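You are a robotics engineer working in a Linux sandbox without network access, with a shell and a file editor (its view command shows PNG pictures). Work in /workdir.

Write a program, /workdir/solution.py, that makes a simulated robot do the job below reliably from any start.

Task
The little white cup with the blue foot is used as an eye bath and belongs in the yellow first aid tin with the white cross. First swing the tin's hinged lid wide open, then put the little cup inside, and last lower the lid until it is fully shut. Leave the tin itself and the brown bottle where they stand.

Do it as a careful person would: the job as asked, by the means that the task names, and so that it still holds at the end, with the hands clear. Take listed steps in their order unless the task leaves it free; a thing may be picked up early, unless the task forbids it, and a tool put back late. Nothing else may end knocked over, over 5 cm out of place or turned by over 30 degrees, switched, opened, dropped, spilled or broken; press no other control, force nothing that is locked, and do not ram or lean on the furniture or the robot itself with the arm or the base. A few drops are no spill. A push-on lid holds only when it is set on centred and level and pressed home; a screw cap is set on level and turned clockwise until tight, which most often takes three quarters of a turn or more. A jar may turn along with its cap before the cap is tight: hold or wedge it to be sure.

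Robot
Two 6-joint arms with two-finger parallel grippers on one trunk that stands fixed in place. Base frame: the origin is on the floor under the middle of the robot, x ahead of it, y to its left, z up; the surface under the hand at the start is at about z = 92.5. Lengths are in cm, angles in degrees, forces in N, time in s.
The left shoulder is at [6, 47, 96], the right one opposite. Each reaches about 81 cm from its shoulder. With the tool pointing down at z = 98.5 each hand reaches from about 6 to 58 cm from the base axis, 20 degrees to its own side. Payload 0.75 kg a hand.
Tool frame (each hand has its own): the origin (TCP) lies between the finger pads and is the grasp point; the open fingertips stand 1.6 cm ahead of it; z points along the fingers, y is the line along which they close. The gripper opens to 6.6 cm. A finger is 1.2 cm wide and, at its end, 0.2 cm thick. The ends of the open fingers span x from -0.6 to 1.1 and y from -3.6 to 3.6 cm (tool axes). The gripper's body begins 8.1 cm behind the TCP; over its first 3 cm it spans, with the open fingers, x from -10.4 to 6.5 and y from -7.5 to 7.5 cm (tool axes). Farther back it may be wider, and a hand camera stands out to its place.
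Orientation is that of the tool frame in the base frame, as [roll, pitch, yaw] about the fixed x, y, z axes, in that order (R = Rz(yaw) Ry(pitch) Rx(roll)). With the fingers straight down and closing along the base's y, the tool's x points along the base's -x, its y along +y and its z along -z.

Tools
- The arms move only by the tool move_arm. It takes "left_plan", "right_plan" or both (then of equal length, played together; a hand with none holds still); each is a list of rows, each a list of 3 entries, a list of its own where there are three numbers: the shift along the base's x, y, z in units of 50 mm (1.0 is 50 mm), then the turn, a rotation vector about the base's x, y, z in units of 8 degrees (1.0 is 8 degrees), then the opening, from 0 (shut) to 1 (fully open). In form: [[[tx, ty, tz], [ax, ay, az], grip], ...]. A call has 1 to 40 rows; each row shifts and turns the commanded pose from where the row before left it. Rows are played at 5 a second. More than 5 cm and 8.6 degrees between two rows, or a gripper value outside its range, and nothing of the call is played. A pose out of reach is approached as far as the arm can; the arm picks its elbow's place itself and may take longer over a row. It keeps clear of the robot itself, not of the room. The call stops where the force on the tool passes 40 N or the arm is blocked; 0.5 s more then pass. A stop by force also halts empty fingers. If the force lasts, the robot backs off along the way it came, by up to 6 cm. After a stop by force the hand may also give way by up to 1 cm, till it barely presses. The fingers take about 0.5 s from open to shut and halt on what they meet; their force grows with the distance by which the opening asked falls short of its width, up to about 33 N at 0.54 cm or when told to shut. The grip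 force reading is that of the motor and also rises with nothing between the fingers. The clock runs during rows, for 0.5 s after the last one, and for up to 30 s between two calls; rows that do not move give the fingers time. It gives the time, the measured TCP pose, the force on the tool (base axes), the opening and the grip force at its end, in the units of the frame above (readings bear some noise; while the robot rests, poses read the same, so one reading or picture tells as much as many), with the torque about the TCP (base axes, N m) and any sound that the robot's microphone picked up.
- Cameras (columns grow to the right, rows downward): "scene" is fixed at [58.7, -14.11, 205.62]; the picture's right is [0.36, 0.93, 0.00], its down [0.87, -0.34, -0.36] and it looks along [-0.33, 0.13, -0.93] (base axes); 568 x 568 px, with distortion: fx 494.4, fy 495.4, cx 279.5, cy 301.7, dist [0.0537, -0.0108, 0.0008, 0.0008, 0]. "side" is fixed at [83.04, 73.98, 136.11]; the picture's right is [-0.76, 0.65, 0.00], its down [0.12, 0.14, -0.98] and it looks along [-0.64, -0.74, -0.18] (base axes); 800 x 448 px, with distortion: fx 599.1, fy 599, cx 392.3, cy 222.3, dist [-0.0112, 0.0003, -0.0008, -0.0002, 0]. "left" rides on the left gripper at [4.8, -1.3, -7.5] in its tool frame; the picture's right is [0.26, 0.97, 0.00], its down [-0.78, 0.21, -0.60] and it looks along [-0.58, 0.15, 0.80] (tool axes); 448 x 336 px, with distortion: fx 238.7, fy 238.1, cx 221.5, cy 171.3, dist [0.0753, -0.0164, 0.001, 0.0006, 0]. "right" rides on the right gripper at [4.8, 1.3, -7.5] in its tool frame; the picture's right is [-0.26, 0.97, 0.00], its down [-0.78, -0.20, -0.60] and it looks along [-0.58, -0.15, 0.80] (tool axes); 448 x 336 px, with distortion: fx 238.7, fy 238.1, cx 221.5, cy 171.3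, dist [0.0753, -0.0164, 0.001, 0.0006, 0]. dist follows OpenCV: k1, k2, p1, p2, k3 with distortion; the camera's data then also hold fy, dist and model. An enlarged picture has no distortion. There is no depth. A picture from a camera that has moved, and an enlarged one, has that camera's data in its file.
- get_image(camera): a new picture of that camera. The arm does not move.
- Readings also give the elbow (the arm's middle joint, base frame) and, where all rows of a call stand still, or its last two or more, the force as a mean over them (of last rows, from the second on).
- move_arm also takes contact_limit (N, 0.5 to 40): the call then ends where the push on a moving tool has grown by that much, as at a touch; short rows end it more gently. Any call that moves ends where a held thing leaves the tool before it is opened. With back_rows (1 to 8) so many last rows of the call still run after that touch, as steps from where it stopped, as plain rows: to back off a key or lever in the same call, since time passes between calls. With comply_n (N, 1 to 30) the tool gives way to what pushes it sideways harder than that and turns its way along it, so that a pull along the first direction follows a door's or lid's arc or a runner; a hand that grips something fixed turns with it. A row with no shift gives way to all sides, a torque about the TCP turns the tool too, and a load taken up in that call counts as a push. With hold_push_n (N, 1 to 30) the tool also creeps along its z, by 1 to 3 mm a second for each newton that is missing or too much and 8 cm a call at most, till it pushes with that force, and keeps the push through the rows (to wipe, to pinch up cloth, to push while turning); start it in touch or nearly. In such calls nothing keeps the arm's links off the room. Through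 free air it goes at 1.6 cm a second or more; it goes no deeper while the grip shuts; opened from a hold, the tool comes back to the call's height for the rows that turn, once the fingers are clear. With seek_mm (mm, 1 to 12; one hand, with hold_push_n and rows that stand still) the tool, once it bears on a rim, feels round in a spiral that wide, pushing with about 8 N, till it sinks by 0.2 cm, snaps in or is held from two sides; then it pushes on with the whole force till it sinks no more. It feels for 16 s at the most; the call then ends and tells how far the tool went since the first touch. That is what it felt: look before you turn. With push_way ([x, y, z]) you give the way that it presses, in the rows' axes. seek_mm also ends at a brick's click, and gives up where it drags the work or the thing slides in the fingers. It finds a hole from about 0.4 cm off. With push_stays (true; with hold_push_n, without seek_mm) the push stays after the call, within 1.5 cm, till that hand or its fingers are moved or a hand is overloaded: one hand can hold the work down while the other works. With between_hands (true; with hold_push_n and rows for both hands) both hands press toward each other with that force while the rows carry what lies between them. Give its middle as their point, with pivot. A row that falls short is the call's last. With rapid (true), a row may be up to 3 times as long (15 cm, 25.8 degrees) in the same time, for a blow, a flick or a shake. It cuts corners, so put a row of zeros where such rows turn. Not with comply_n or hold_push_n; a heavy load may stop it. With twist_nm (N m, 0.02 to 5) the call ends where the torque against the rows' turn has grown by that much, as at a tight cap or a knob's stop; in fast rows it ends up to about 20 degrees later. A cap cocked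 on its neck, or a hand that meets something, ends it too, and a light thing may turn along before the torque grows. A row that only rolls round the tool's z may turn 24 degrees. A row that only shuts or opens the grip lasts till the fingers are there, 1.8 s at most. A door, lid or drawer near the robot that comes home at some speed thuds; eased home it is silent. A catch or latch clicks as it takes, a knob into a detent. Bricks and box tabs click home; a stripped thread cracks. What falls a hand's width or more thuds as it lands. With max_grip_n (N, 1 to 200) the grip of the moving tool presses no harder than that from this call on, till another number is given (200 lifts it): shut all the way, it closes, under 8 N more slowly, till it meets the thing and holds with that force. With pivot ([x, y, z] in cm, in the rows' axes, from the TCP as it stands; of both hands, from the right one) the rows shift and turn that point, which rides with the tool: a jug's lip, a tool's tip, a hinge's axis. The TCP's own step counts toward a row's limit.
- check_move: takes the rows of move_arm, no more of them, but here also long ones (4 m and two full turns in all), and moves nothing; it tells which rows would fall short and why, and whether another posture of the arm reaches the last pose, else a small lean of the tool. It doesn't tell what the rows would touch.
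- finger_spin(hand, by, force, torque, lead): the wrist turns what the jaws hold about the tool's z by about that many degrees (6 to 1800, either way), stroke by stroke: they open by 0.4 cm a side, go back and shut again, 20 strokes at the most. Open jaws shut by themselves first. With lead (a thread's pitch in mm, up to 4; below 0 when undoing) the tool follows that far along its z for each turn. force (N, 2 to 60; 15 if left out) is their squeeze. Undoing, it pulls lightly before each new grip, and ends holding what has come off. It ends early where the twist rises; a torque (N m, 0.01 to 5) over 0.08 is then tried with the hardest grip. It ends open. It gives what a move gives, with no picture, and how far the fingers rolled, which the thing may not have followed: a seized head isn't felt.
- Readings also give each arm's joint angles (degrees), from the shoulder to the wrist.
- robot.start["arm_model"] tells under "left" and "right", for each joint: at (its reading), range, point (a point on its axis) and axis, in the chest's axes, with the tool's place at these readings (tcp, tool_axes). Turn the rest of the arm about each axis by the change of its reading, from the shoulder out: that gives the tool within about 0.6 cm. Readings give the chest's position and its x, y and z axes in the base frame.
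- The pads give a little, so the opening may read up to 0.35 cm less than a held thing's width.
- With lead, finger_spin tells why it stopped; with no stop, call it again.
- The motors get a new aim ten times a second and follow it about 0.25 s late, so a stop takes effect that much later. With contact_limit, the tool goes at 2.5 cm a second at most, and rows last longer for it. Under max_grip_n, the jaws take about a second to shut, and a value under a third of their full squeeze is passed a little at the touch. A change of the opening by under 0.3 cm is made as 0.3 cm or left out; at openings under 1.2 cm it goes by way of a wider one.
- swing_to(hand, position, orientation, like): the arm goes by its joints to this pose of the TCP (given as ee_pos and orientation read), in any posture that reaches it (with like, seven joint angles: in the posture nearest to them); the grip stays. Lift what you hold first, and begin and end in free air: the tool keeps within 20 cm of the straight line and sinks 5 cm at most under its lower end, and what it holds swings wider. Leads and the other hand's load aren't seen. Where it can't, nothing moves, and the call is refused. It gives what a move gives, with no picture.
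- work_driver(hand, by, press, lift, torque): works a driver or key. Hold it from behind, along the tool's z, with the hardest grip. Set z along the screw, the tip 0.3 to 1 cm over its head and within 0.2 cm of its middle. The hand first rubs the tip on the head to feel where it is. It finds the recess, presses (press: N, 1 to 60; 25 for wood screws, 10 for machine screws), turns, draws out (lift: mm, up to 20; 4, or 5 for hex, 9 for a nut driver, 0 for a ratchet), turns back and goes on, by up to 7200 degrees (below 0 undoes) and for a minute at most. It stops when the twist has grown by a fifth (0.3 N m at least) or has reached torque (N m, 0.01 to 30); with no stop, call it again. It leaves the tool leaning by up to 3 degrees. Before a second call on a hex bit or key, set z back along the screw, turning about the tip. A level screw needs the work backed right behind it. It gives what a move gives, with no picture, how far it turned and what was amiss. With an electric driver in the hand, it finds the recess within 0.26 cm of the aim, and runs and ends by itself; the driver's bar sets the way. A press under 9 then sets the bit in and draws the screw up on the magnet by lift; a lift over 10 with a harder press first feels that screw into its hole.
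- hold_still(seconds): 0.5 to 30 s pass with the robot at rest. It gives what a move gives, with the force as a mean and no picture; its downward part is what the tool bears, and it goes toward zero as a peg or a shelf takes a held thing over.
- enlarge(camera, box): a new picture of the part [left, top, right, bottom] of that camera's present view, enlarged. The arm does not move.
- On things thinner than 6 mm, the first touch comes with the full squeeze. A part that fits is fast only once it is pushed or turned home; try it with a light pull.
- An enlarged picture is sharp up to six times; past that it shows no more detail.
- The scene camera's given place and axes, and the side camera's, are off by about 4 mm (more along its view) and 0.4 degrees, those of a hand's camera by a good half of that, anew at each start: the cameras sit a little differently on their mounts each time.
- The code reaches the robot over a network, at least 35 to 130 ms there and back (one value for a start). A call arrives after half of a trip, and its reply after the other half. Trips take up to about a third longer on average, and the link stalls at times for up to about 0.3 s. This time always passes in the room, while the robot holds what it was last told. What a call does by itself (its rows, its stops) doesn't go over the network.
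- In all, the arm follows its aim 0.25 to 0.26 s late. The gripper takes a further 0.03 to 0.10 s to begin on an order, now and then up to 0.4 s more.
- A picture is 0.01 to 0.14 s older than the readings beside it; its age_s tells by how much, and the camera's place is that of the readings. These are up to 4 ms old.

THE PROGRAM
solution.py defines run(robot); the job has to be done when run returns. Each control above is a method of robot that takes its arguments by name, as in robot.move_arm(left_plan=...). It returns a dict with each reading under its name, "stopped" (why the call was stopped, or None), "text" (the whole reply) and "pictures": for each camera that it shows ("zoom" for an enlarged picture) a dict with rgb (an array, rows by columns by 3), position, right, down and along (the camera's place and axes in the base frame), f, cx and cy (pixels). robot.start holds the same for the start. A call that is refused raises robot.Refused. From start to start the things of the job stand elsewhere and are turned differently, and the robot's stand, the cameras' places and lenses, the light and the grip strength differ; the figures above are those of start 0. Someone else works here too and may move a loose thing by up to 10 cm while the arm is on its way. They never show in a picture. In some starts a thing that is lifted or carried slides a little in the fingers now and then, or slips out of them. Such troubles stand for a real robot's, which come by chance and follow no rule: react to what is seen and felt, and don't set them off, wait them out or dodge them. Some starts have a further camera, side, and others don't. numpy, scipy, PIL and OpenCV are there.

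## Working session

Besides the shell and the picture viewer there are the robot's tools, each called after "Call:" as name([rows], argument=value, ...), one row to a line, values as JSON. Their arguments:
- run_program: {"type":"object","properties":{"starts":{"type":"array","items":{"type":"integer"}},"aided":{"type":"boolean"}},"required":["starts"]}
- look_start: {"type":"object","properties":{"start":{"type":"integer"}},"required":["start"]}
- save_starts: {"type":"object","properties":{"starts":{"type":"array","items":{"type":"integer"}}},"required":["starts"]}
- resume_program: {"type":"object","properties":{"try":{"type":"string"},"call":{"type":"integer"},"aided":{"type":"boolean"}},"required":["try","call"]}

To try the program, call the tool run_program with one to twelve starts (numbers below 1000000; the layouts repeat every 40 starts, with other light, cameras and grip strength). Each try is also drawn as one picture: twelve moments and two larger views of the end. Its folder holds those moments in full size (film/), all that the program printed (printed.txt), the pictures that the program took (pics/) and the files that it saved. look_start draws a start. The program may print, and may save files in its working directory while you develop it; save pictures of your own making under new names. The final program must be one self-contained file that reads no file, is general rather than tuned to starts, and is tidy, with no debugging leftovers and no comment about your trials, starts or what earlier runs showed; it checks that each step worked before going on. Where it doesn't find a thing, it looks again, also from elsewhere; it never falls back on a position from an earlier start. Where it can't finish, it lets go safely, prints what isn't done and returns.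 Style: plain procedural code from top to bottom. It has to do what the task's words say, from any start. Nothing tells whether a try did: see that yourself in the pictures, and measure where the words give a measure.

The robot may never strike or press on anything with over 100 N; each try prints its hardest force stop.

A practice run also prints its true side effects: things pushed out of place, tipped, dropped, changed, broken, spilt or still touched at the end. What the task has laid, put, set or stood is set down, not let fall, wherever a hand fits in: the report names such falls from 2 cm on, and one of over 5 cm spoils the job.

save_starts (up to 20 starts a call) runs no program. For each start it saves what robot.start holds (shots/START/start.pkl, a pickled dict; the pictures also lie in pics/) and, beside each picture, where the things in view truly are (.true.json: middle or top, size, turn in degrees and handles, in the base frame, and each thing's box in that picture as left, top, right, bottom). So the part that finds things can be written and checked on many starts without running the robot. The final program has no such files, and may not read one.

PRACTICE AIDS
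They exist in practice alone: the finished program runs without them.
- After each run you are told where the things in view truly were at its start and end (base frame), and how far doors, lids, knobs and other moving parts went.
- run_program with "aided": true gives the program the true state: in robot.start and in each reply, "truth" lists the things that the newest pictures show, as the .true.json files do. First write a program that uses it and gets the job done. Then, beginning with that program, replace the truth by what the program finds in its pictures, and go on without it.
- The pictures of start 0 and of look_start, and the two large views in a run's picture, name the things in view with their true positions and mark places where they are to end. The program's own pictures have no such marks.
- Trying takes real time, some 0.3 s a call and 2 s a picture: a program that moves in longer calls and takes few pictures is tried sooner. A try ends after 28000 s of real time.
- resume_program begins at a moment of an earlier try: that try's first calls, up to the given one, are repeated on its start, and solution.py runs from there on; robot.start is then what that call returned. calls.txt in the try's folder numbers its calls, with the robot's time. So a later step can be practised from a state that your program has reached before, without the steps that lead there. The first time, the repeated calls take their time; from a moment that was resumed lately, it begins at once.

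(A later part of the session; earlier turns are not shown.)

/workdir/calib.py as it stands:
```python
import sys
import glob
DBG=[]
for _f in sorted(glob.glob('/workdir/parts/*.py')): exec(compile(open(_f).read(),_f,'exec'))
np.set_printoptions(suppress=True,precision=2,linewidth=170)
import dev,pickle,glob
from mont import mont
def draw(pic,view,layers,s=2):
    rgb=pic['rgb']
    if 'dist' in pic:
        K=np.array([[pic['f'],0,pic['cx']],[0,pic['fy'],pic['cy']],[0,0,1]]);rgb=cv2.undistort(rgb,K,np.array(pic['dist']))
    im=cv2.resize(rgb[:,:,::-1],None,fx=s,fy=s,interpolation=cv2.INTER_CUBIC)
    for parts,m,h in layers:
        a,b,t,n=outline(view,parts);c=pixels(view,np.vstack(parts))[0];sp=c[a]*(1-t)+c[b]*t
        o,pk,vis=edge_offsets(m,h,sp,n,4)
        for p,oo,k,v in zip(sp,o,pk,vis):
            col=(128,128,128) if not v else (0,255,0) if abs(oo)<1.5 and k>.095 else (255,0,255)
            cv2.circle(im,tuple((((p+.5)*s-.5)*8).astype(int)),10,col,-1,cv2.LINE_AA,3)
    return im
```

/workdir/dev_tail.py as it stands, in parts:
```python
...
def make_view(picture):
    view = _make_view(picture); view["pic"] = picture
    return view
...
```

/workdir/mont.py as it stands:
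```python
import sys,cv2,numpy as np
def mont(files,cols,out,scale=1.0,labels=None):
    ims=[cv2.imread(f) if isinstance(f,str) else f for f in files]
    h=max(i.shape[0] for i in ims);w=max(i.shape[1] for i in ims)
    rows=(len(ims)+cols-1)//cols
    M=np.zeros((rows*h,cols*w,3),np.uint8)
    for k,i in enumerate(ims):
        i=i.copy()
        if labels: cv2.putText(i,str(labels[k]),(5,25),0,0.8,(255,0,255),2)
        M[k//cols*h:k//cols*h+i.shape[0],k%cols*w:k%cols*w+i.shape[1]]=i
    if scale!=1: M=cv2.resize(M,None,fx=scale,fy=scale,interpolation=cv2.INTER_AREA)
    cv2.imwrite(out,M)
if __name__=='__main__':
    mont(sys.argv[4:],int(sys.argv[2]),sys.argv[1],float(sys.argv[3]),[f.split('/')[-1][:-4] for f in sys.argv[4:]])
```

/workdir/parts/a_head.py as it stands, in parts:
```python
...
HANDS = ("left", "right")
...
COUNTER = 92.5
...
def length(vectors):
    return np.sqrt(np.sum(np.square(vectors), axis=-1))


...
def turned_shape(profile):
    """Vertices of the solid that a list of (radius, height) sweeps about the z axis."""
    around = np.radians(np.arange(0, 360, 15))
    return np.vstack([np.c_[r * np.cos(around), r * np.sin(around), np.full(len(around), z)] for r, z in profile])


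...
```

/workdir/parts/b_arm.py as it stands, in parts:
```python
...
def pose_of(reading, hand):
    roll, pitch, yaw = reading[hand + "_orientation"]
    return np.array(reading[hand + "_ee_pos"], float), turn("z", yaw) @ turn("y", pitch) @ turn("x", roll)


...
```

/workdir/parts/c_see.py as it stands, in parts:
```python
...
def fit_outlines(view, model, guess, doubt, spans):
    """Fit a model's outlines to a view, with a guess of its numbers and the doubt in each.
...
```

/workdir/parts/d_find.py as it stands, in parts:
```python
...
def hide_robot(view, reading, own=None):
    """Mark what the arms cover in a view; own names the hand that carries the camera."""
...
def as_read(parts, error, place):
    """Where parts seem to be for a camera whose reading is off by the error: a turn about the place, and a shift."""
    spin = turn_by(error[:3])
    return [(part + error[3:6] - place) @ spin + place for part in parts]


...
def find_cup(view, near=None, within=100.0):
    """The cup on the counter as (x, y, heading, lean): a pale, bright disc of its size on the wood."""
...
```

View /workdir/runs/010_start24/film.png

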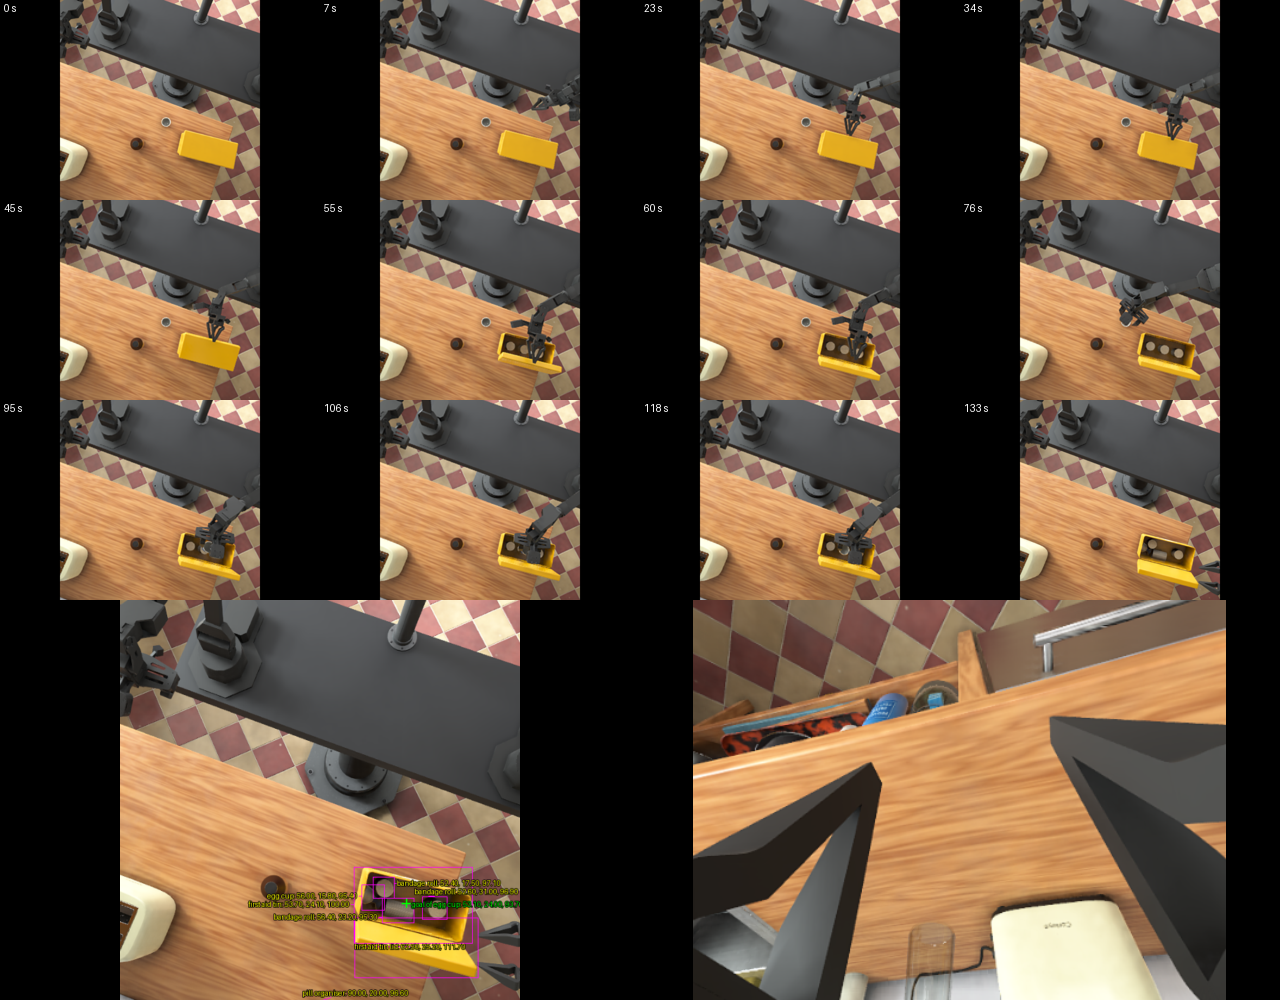

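```bash
cd /workdir; R=runs/010_start24; python3 mont.py v/a.png 4 1 $R/fit0[89]*.png $R/fit1*.png $(ls $R/pics/*_left.png | tail -8 | head -7); ls $R/pics/*_left.png | tail -9
```

```text
runs/010_start24/pics/087_left.png
runs/010_start24/pics/100_left.png
runs/010_start24/pics/104_left.png
runs/010_start24/pics/108_left.png
runs/010_start24/pics/118_left.png
runs/010_start24/pics/128_left.png
runs/010_start24/pics/130_left.png
runs/010_start24/pics/149_left.png
runs/010_start24/pics/153_left.png
```

View /workdir/v/a.png

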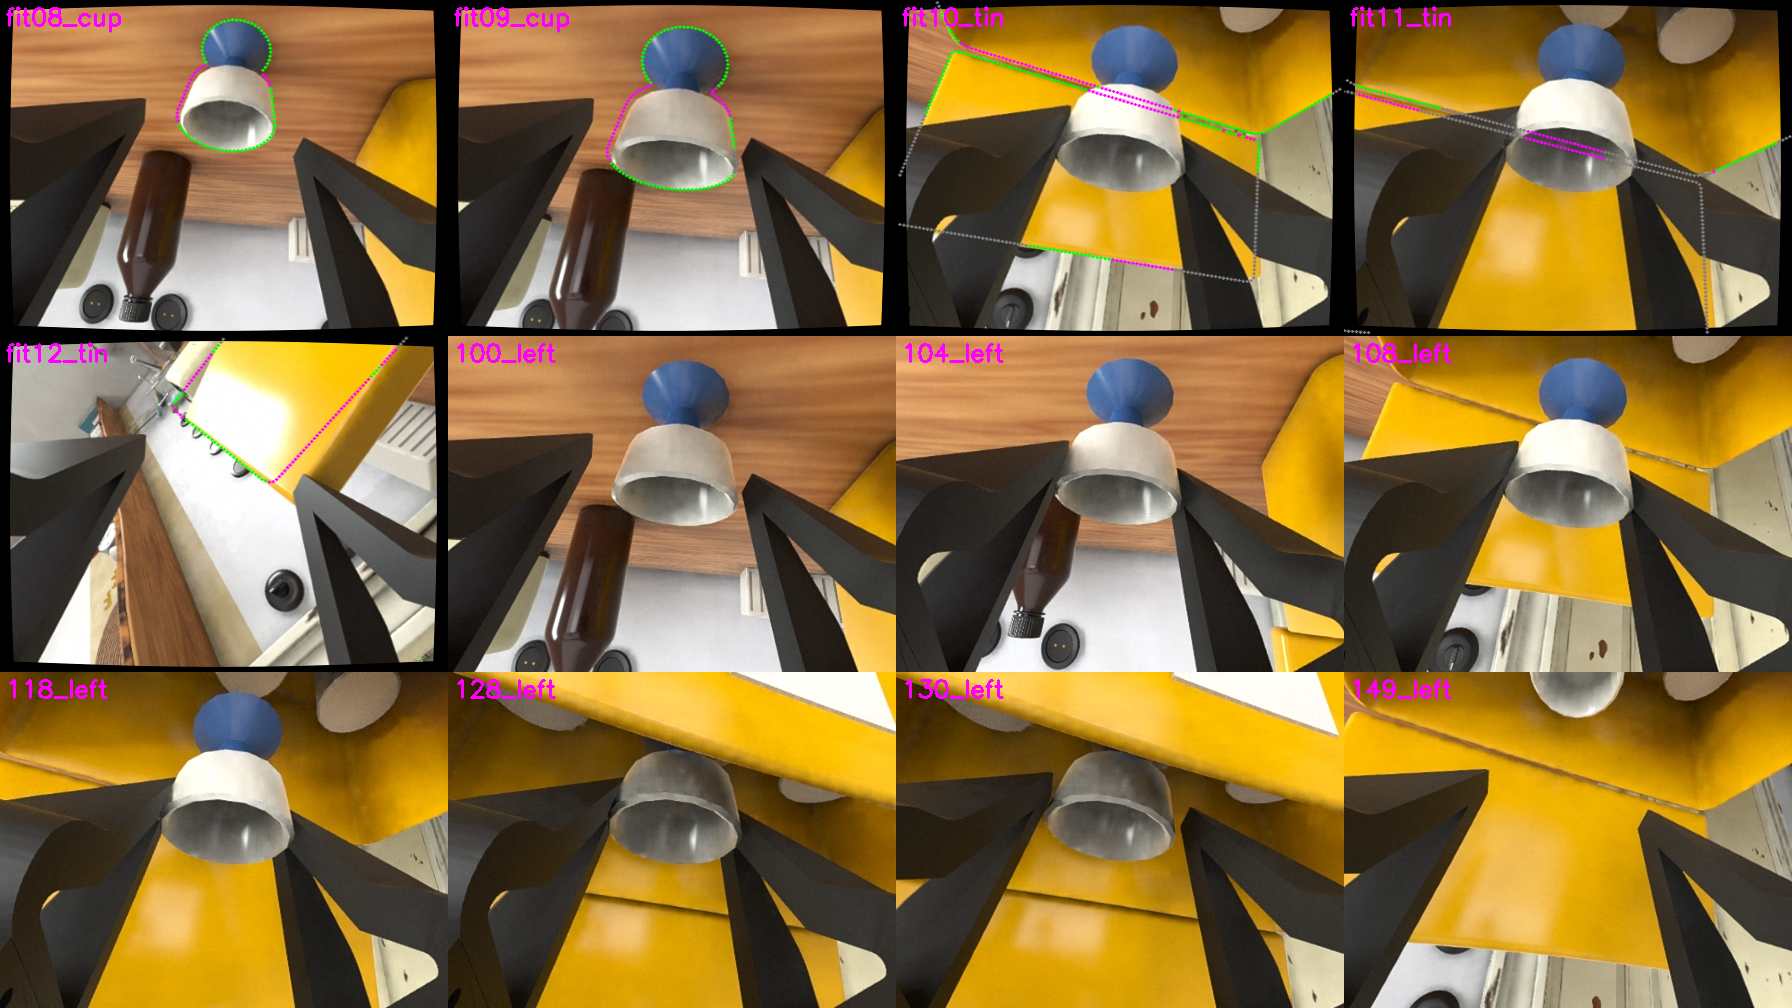

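```bash
cd /workdir
cat > cal_c.py <<'EOF'
from calib import *
def prof(n): return [[(2.4,5.2),(n[0],n[1]),(n[2],n[3])],[(n[4],n[3]),(n[4],n[5])],[(n[4],n[5]),(n[6],n[7]),(n[6],0)]]
N=np.array([2.0,2.9,1.2,2.3,.7,1.2,2.0,.15]);V=[]
for R in ('runs/009_start24','runs/010_start24','runs/010_start21'):
    for r in pickle.load(open(R+'/log.pkl','rb'))['fits']:
        for h in HANDS:
            if h in r.get('pictures',{}):
                c=[t for t in r['truth'] if t['name']=='egg cup']
                if c and c[0]['centre'][2]<95.3 and length(np.array(c[0]['centre'])-r['pictures'][h]['position'])<20 and r[h+'_gripper_width']>6:
                    v=make_view(r['pictures'][h]);hide_robot(v,r,h);cup=np.r_[c[0]['centre'][:2],0,0];s=find_cup(v,cup,5)
                    if s is not None: V.append([r['pictures'][h],v,cup,pose_of(r,h)[0],np.r_[0,0,0,s[:2]-cup[:2],0]])
print(len(V))
def parts(n,cup): return [turned_shape(p)+[cup[0],cup[1],COUNTER] for p in prof(n)]
for it in range(8):
    S=[];L=[]
    for e in V:
        pic,v,cup,pl,err=e
        e[4],q,c,_=fit_outlines(v,lambda x:[(as_read(parts(N,cup),x,pl),v['pale'],v['hidden'])],np.r_[0,0,0,err[3:]],[4,4,4,1.5,1.5,1.5],(16,12,8,5,3,3))
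        S.append(fit_outlines(v,lambda n:[(as_read(parts(n,cup),e[4],pl),v['pale'],v['hidden'])],N,[.15]*8,(8,5,3))[0])
        L.append(draw(pic,v,[(as_read(parts(N,cup),e[4],pl),v['pale'],v['hidden'])],2)[:420,250:650])
        if it==7: print(e[4],q,c)
    N=np.mean(S,0);print(N)
mont(L,4,'v/a.png')
EOF
python3 cal_c.py
```

```text
Traceback (most recent call last):
  File "/workdir/cal_c.py", line 9, in <module>
    if c and c[0]['centre'][2]<95.3 and length(np.array(c[0]['centre'])-r['pictures'][h]['position'])<20 and r[h+'_gripper_width']>6:
                                                                                                             ~^^^^^^^^^^^^^^^^^^^^
KeyError: 'left_gripper_width'
```

View /workdir/v/a.png

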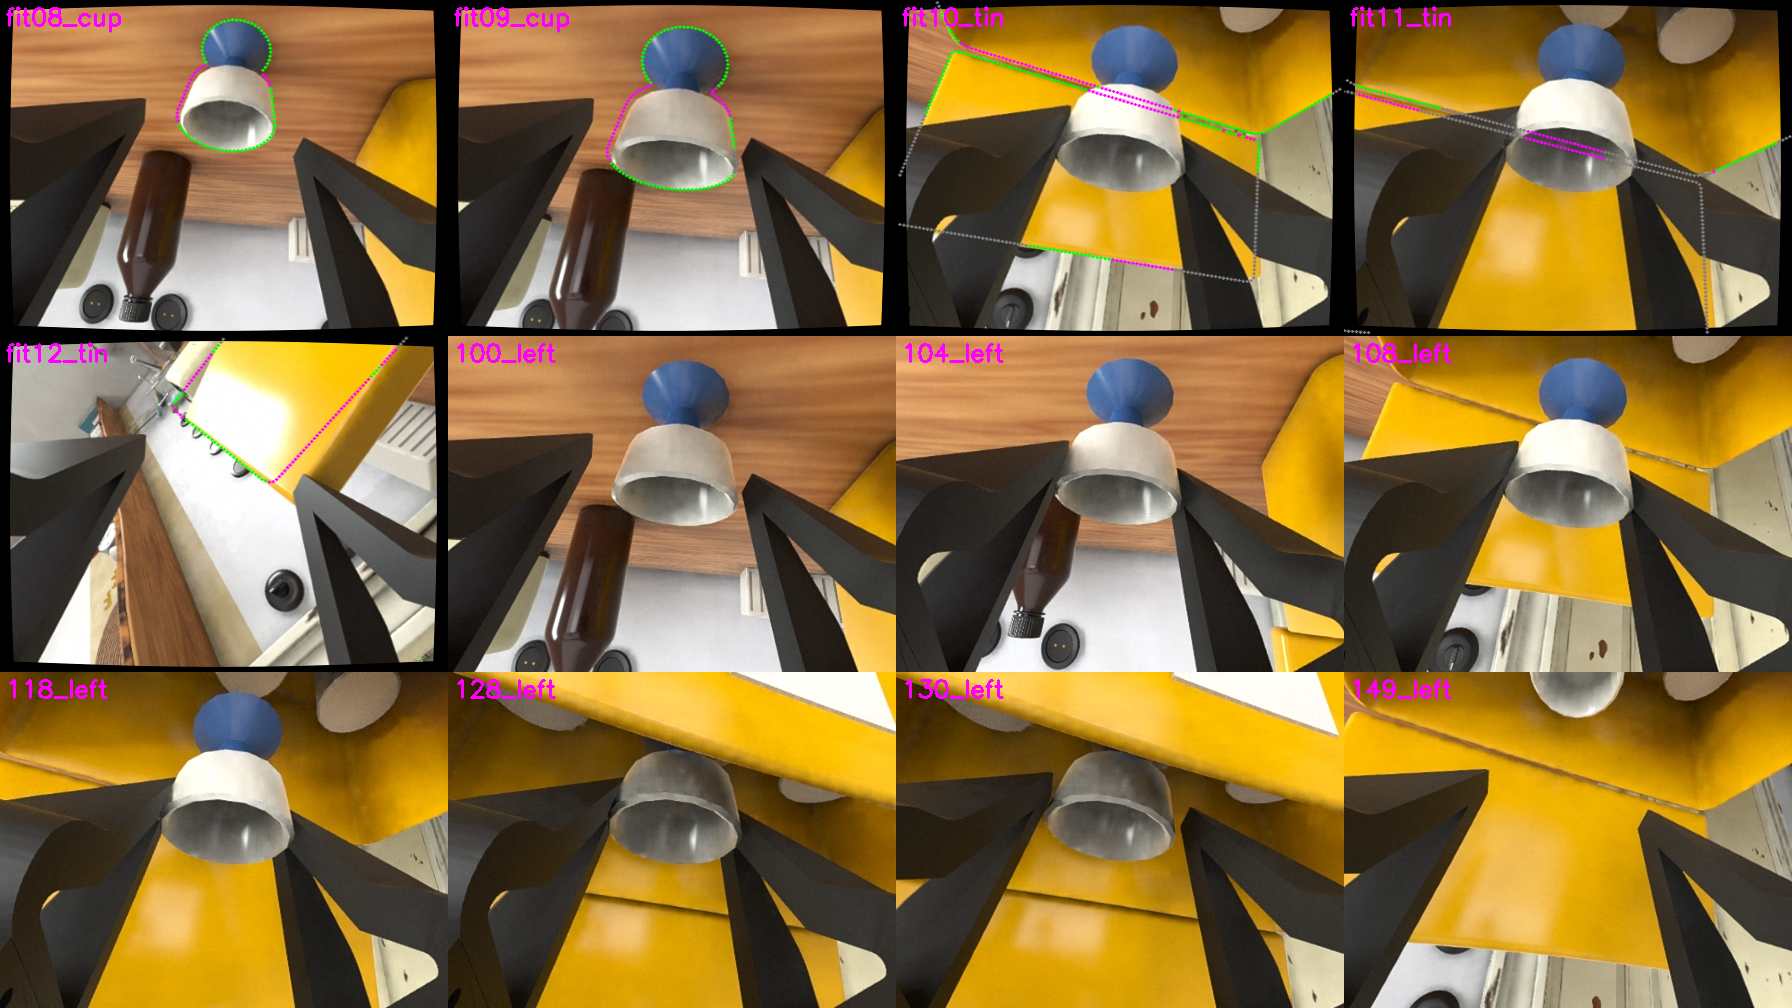

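```bash
cd /workdir; ls; cat build.sh; wc -l parts/*.py dev_tail.py
```

```text
build.sh
cal_c.py
cal_f.py
cal_t.py
calib.py
dev.py
dev_tail.py
g.py
lib0.py
mont.py
parts
pics
runs
shots
solution.py
start0
summ.py
t_find.py
t_fric.py
t_plan.py
v
worlds.pkl
#!/bin/bash
# build.sh dev  -> solution.py with logging;  build.sh -> clean solution.py
cd /workdir
if [ "$1" = dev ]; then cat parts/*.py dev_tail.py > solution.py
else cat parts/*.py | grep -v -e '^ *DBG\.' -e '^ *SHOW(' > solution.py; fi
python3 -c "import ast;ast.parse(open('solution.py').read())" && wc -l solution.py
  158 parts/a_head.py
   71 parts/b_arm.py
  135 parts/c_see.py
  239 parts/d_find.py
  213 parts/e_plan.py
   71 parts/f_move.py
  119 parts/g_look.py
  118 parts/h_job.py
   71 dev_tail.py
 1195 total
```

```bash
cd /workdir; cat parts/a_head.py parts/b_arm.py
```

```text
"""Open the first aid tin, stand the little cup in it and shut the lid again.

Lengths are in cm and angles in degrees. The tin's frame has its origin under the middle of the tin,
x toward the side with the cross, y along the hinge and z up.
"""
import itertools

import cv2
import numpy as np
from scipy.spatial.transform import Rotation

HANDS = ("left", "right")
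UP = np.array([0.0, 0.0, 1.0])

# The counter; appliances stand along its back
COUNTER = 92.5
BACK_OF_COUNTER = 60.0
APPLIANCE_TOP = COUNTER + 19.0
MAP_CORNER, MAP_SIZE = np.array([10.0, -75.0]), (90, 150)

# The arms
SHOULDER = {"left": np.array([6.0, 47.0, 96.0]), "right": np.array([6.0, -47.0, 96.0])}
UPPER_ARM = np.array([5.955, 0.0, 30.0])
FOREARM = 30.0
WRIST_TO_TCP = 19.97
LONGEST_REACH = 60.0
JOINT_LOW = np.array([-150.0, -70.0, 15.0, -165.0, 16.0, -168.0])
JOINT_HIGH = np.array([150.0, 67.0, 165.0, 165.0, 120.0, 168.0])
LEVEL_TOOL = np.array([[0.0, 0.0, 1.0], [0.0, 1.0, 0.0], [-1.0, 0.0, 0.0]])

# The gripper. A finger's cross sections: z, least and greatest x, inner and outer y beyond the gap.
FULL_GAP, LOOSE_GAP = 6.6, 5.7
GRIP_POINT = np.array([0.35, 0.0, 0.6])
FINGER = np.array([[1.6, -0.14, 0.86, 0.0, 0.17],
                   [-2.3, -1.67, 1.62, 0.44, 2.02],
                   [-4.5, -2.7, 2.5, 0.5, 2.6],
                   [-7.2, -2.0, 2.0, 0.5, 2.6]])

# The tin, as boxes in its frame, and the bandage rolls that stand in it
BODY = np.array([[-5.5, -12.0, 0.0], [5.5, 12.0, 14.0]])
HOLLOW = np.array([[-5.3, -11.8, 7.4], [5.3, 11.8, 99.0]])
LID = np.array([[-5.45, -12.2, 14.1], [6.1, 12.2, 16.5]])
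HINGE = np.array([-5.5, 0.0, 14.1])
CROSS_HEIGHT, CROSS_ARM, CROSS_BAR = 7.9, 4.6, 1.65
ROLL_TOPS = np.array([[0.0, -7.0, 7.4], [0.0, 0.0, 7.4], [0.0, 7.0, 7.4]])
ROLL_RADIUS = 2.2
WIDE_OPEN = 96.0

# The cup (bowl, stem, foot) and the bottle (body, shoulder, cap), as radius and height
CUP = [[(2.4, 5.2), (2.17, 3.2), (0.9, 2.1)], [(0.9, 2.1), (0.7, 1.0)], [(0.7, 1.0), (2.0, 0.0)]]
CUP_RADIUS, CUP_HEIGHT, BOWL_HEIGHT = 2.4, 5.2, 4.3
LYING = 85.6
BOTTLE = [[(3.0, 0.0), (3.0, 11.2)], [(3.0, 11.2), (1.3, 14.8)], [(1.45, 14.8), (1.45, 17.0)]]
BOTTLE_RADIUS, BOTTLE_HEIGHT = 3.0, 17.0

# Costs of plans: from here on the cup is handed over by way of the counter, or a plan is refused
RELAY_COST, TOO_RISKY = 3.0, 25.0


class Unfinished(Exception):
    """A step could not be done."""


# ---------------------------------------------------------------- geometry

def turn(axis, angle):
    """Rotation matrices about the x, y or z axis, for one angle or an array of them."""
    angle = np.radians(np.asarray(angle, float))
    k = "xyz".index(axis)
    i, j = (k + 1) % 3, (k + 2) % 3
    matrix = np.zeros(angle.shape + (3, 3))
    matrix[..., k, k] = 1.0
    matrix[..., i, i] = matrix[..., j, j] = np.cos(angle)
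    matrix[..., j, i] = np.sin(angle)
    matrix[..., i, j] = -np.sin(angle)
    return matrix


def turn_by(vector):
    return Rotation.from_rotvec(vector, degrees=True).as_matrix()


def turn_between(first, second):
    return Rotation.from_matrix(second @ first.T).as_rotvec(degrees=True)


def aim(heading, pitch, roll):
    """Tool axes for fingers that point along a heading, pitched down and rolled."""
    return turn("z", heading) @ turn("y", pitch) @ turn("x", roll) @ LEVEL_TOOL


def length(vectors):
    return np.sqrt(np.sum(np.square(vectors), axis=-1))


def grid(*axes):
    return np.array(list(itertools.product(*axes)), float)


def box_distance(points, box):
    """Distance from a box, below zero inside it."""
    beyond = np.maximum(box[0] - points, points - box[1])
    return length(np.maximum(beyond, 0.0)) + np.minimum(beyond.max(axis=-1), 0.0)


def from_tin(tin, points):
    """Base coordinates of points in the frame of a tin that stands at (x, y, yaw)."""
    return np.asarray(points, float) @ turn("z", tin[2]).T + [tin[0], tin[1], COUNTER]


def into_tin(tin, points):
    return (points - np.array([tin[0], tin[1], COUNTER])) @ turn("z", tin[2])


def swung(points, angle):
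    """Points of the shut lid (tin frame) when the lid stands open by the angle."""
    x, y, z = np.moveaxis(np.asarray(points, float) - HINGE, -1, 0)
    cos, sin = np.cos(np.radians(angle)), np.sin(np.radians(angle))
    return np.stack(np.broadcast_arrays(x * cos - z * sin, y, x * sin + z * cos), axis=-1) + HINGE


def rounded_box(box, corner, edge):
    """Vertices of a box with rounded upright corners and rounded top and bottom edges."""
    points = []
    for sx, sy, sz in itertools.product((0, 1), repeat=3):
        sign = np.array([sx, sy, sz]) * 2 - 1
        centre = box[[sx, sy, sz], [0, 1, 2]] - sign * [corner, corner, edge]
        for around, rise in np.radians(grid((0, 30, 60, 90), (0, 45, 90))):
            radius = corner - edge * (1 - np.cos(rise))
            points.append(centre + sign * [radius * np.cos(around), radius * np.sin(around), edge * np.sin(rise)])
    return np.array(points)


def turned_shape(profile):
    """Vertices of the solid that a list of (radius, height) sweeps about the z axis."""
    around = np.radians(np.arange(0, 360, 15))
    return np.vstack([np.c_[r * np.cos(around), r * np.sin(around), np.full(len(around), z)] for r, z in profile])


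def between(start, end, count):
    return start + np.linspace(0, 1, count)[:, None] * (end - start)


def finger_shape(side, gap, depths):
    """Corners of a finger's cross sections at these depths (tool frame); side is 1 or -1."""
    sections = [[np.interp(-z, -FINGER[:, 0], column) for column in FINGER.T] for z in depths]
    return np.array([[x, side * (gap / 2 + y), z] for z, x0, x1, y0, y1 in sections for x in (x0, x1) for y in (y0, y1)])


BODY_SHAPE = rounded_box(BODY, 1.0, 0.3)
LID_SHAPE = rounded_box(LID, 0.5, 0.5)
CROSS_SHAPE = [grid([BODY[1, 0]], (-a, a), (CROSS_HEIGHT - b, CROSS_HEIGHT + b))
               for a, b in ((CROSS_ARM, CROSS_BAR), (CROSS_BAR, CROSS_ARM))]
ROLL_SHAPE = [turned_shape([(ROLL_RADIUS, 0.0)]) + top for top in ROLL_TOPS]
CUP_SHAPE = [turned_shape(profile) for profile in CUP]
BOTTLE_SHAPE = [turned_shape(profile) for profile in BOTTLE]


# ---------------------------------------------------------------- the arm's shape and reach

def pose_of(reading, hand):
    roll, pitch, yaw = reading[hand + "_orientation"]
    return np.array(reading[hand + "_ee_pos"], float), turn("z", yaw) @ turn("y", pitch) @ turn("x", roll)


def apply(axes, vectors):
    return (axes @ np.asarray(vectors, float)[..., None])[..., 0]


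def tool_pose(hand, joints):
    """The TCP's place and axes for joint angles (arrays of them are taken too)."""
    waist, shoulder, elbow, twist, bend, roll = np.moveaxis(joints, -1, 0)
    forearm = turn("z", waist) @ turn("y", shoulder + elbow - 90)
    wrist = SHOULDER[hand] + turn("z", waist) @ turn("y", shoulder) @ UPPER_ARM + FOREARM * forearm[..., 0]
    axes = forearm @ turn("x", twist) @ turn("y", bend) @ turn("x", roll) @ LEVEL_TOOL
    return wrist + WRIST_TO_TCP * axes[..., 2], axes


def joints_for(hand, place, axes):
    """Joint angles for poses of the TCP, and the slack to the arm's limits (below zero: out of reach)."""
    wrist = place - WRIST_TO_TCP * axes[..., 2] - SHOULDER[hand]
    span, upper = length(wrist), length(UPPER_ARM)
    rise = np.degrees(np.arcsin(wrist[..., 2] / span))
    at_shoulder, at_wrist = (np.degrees(np.arccos(np.clip((a * a + span * span - b * b) / (2 * a * span), -1, 1)))
                             for a, b in ((upper, FOREARM), (FOREARM, upper)))
    waist = np.degrees(np.arctan2(wrist[..., 1], wrist[..., 0]))
    shoulder = 90 - rise - at_shoulder - np.degrees(np.arctan2(UPPER_ARM[0], UPPER_ARM[2]))
    rest = turn("y", rise - at_wrist) @ turn("z", -waist) @ axes @ LEVEL_TOOL.T
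    joints = np.stack([waist, shoulder, at_wrist - rise - shoulder + 90,
                       np.degrees(np.arctan2(rest[..., 1, 0], -rest[..., 2, 0])),
                       np.degrees(np.arccos(np.clip(rest[..., 0, 0], -1, 1))),
                       np.degrees(np.arctan2(rest[..., 0, 1], rest[..., 0, 2]))], axis=-1)
    margin = np.minimum(joints - JOINT_LOW, JOINT_HIGH - joints).min(axis=-1)
    return joints, np.minimum(LONGEST_REACH - span, margin / 4)


def hand_balls(hand):
    """Balls (x, y, z, radius in the tool frame) that cover the rail, both cameras and the wrist."""
    side = -1 if hand == "left" else 1
    return np.vstack([grid((-1.0, 1.0), np.linspace(-6.4, 6.4, 6), [-8.3], [1.3]),
                      grid((-2.6, 2.6), (-2.5, 0.0, 2.5), [-9.2], [1.0]),
                      grid([-9.3], (-1.1, 1.1), [-10.7], [1.8]), grid([-7.2], (-1.1, 1.1), [-11.8], [1.8]),
                      [[5.3, 1.3 * side, -7.7, 1.35], [3.3, 0.8 * side, -8.2, 0.6], [-5.0, 0.0, -12.2, 1.6],
                       [-1.0, 0.0, -11.3, 3.0], [0.0, 0.0, -15.0, 3.3], [0.0, 0.0, -19.5, 3.5]]])


def finger_balls(gap, pusher=0):
    """Points on the fingers, as balls of no size; the end of the finger on the pusher's side is left out."""
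    depths = np.array([1.6, 0.3, -1.0, -1.7, -2.3, -3.0, -3.7, -4.5, -5.5, -6.5])
    points = np.vstack([finger_shape(side, gap, depths[2:] if side == pusher else depths) for side in (1, -1)])
    return np.c_[points, np.zeros(len(points))]


def placed(balls, place, axes):
    """Balls of the tool frame in the base frame, for poses of the TCP."""
    centres = place[..., None, :] + balls[:, :3] @ np.swapaxes(axes, -1, -2)
    return np.concatenate([centres, np.broadcast_to(balls[:, 3:], centres.shape[:-1] + (1,))], axis=-1)


def arm_balls(hand, place, axes):
    """Balls that cover the forearm and the hand without its fingers."""
    joints, _ = joints_for(hand, place, axes)
    forearm = (turn("z", joints[..., 0]) @ turn("y", joints[..., 1] + joints[..., 2] - 90))[..., 0]
    back = np.array([[4.0], [8.0], [13.0], [19.0], [25.0], [30.0]])
    centres = (place - WRIST_TO_TCP * axes[..., 2])[..., None, :] - back * forearm[..., None, :]
    balls = np.concatenate([centres, np.full(centres.shape[:-1] + (1,), 3.3)], axis=-1)
    return np.concatenate([placed(hand_balls(hand), place, axes), balls], axis=-2)
```

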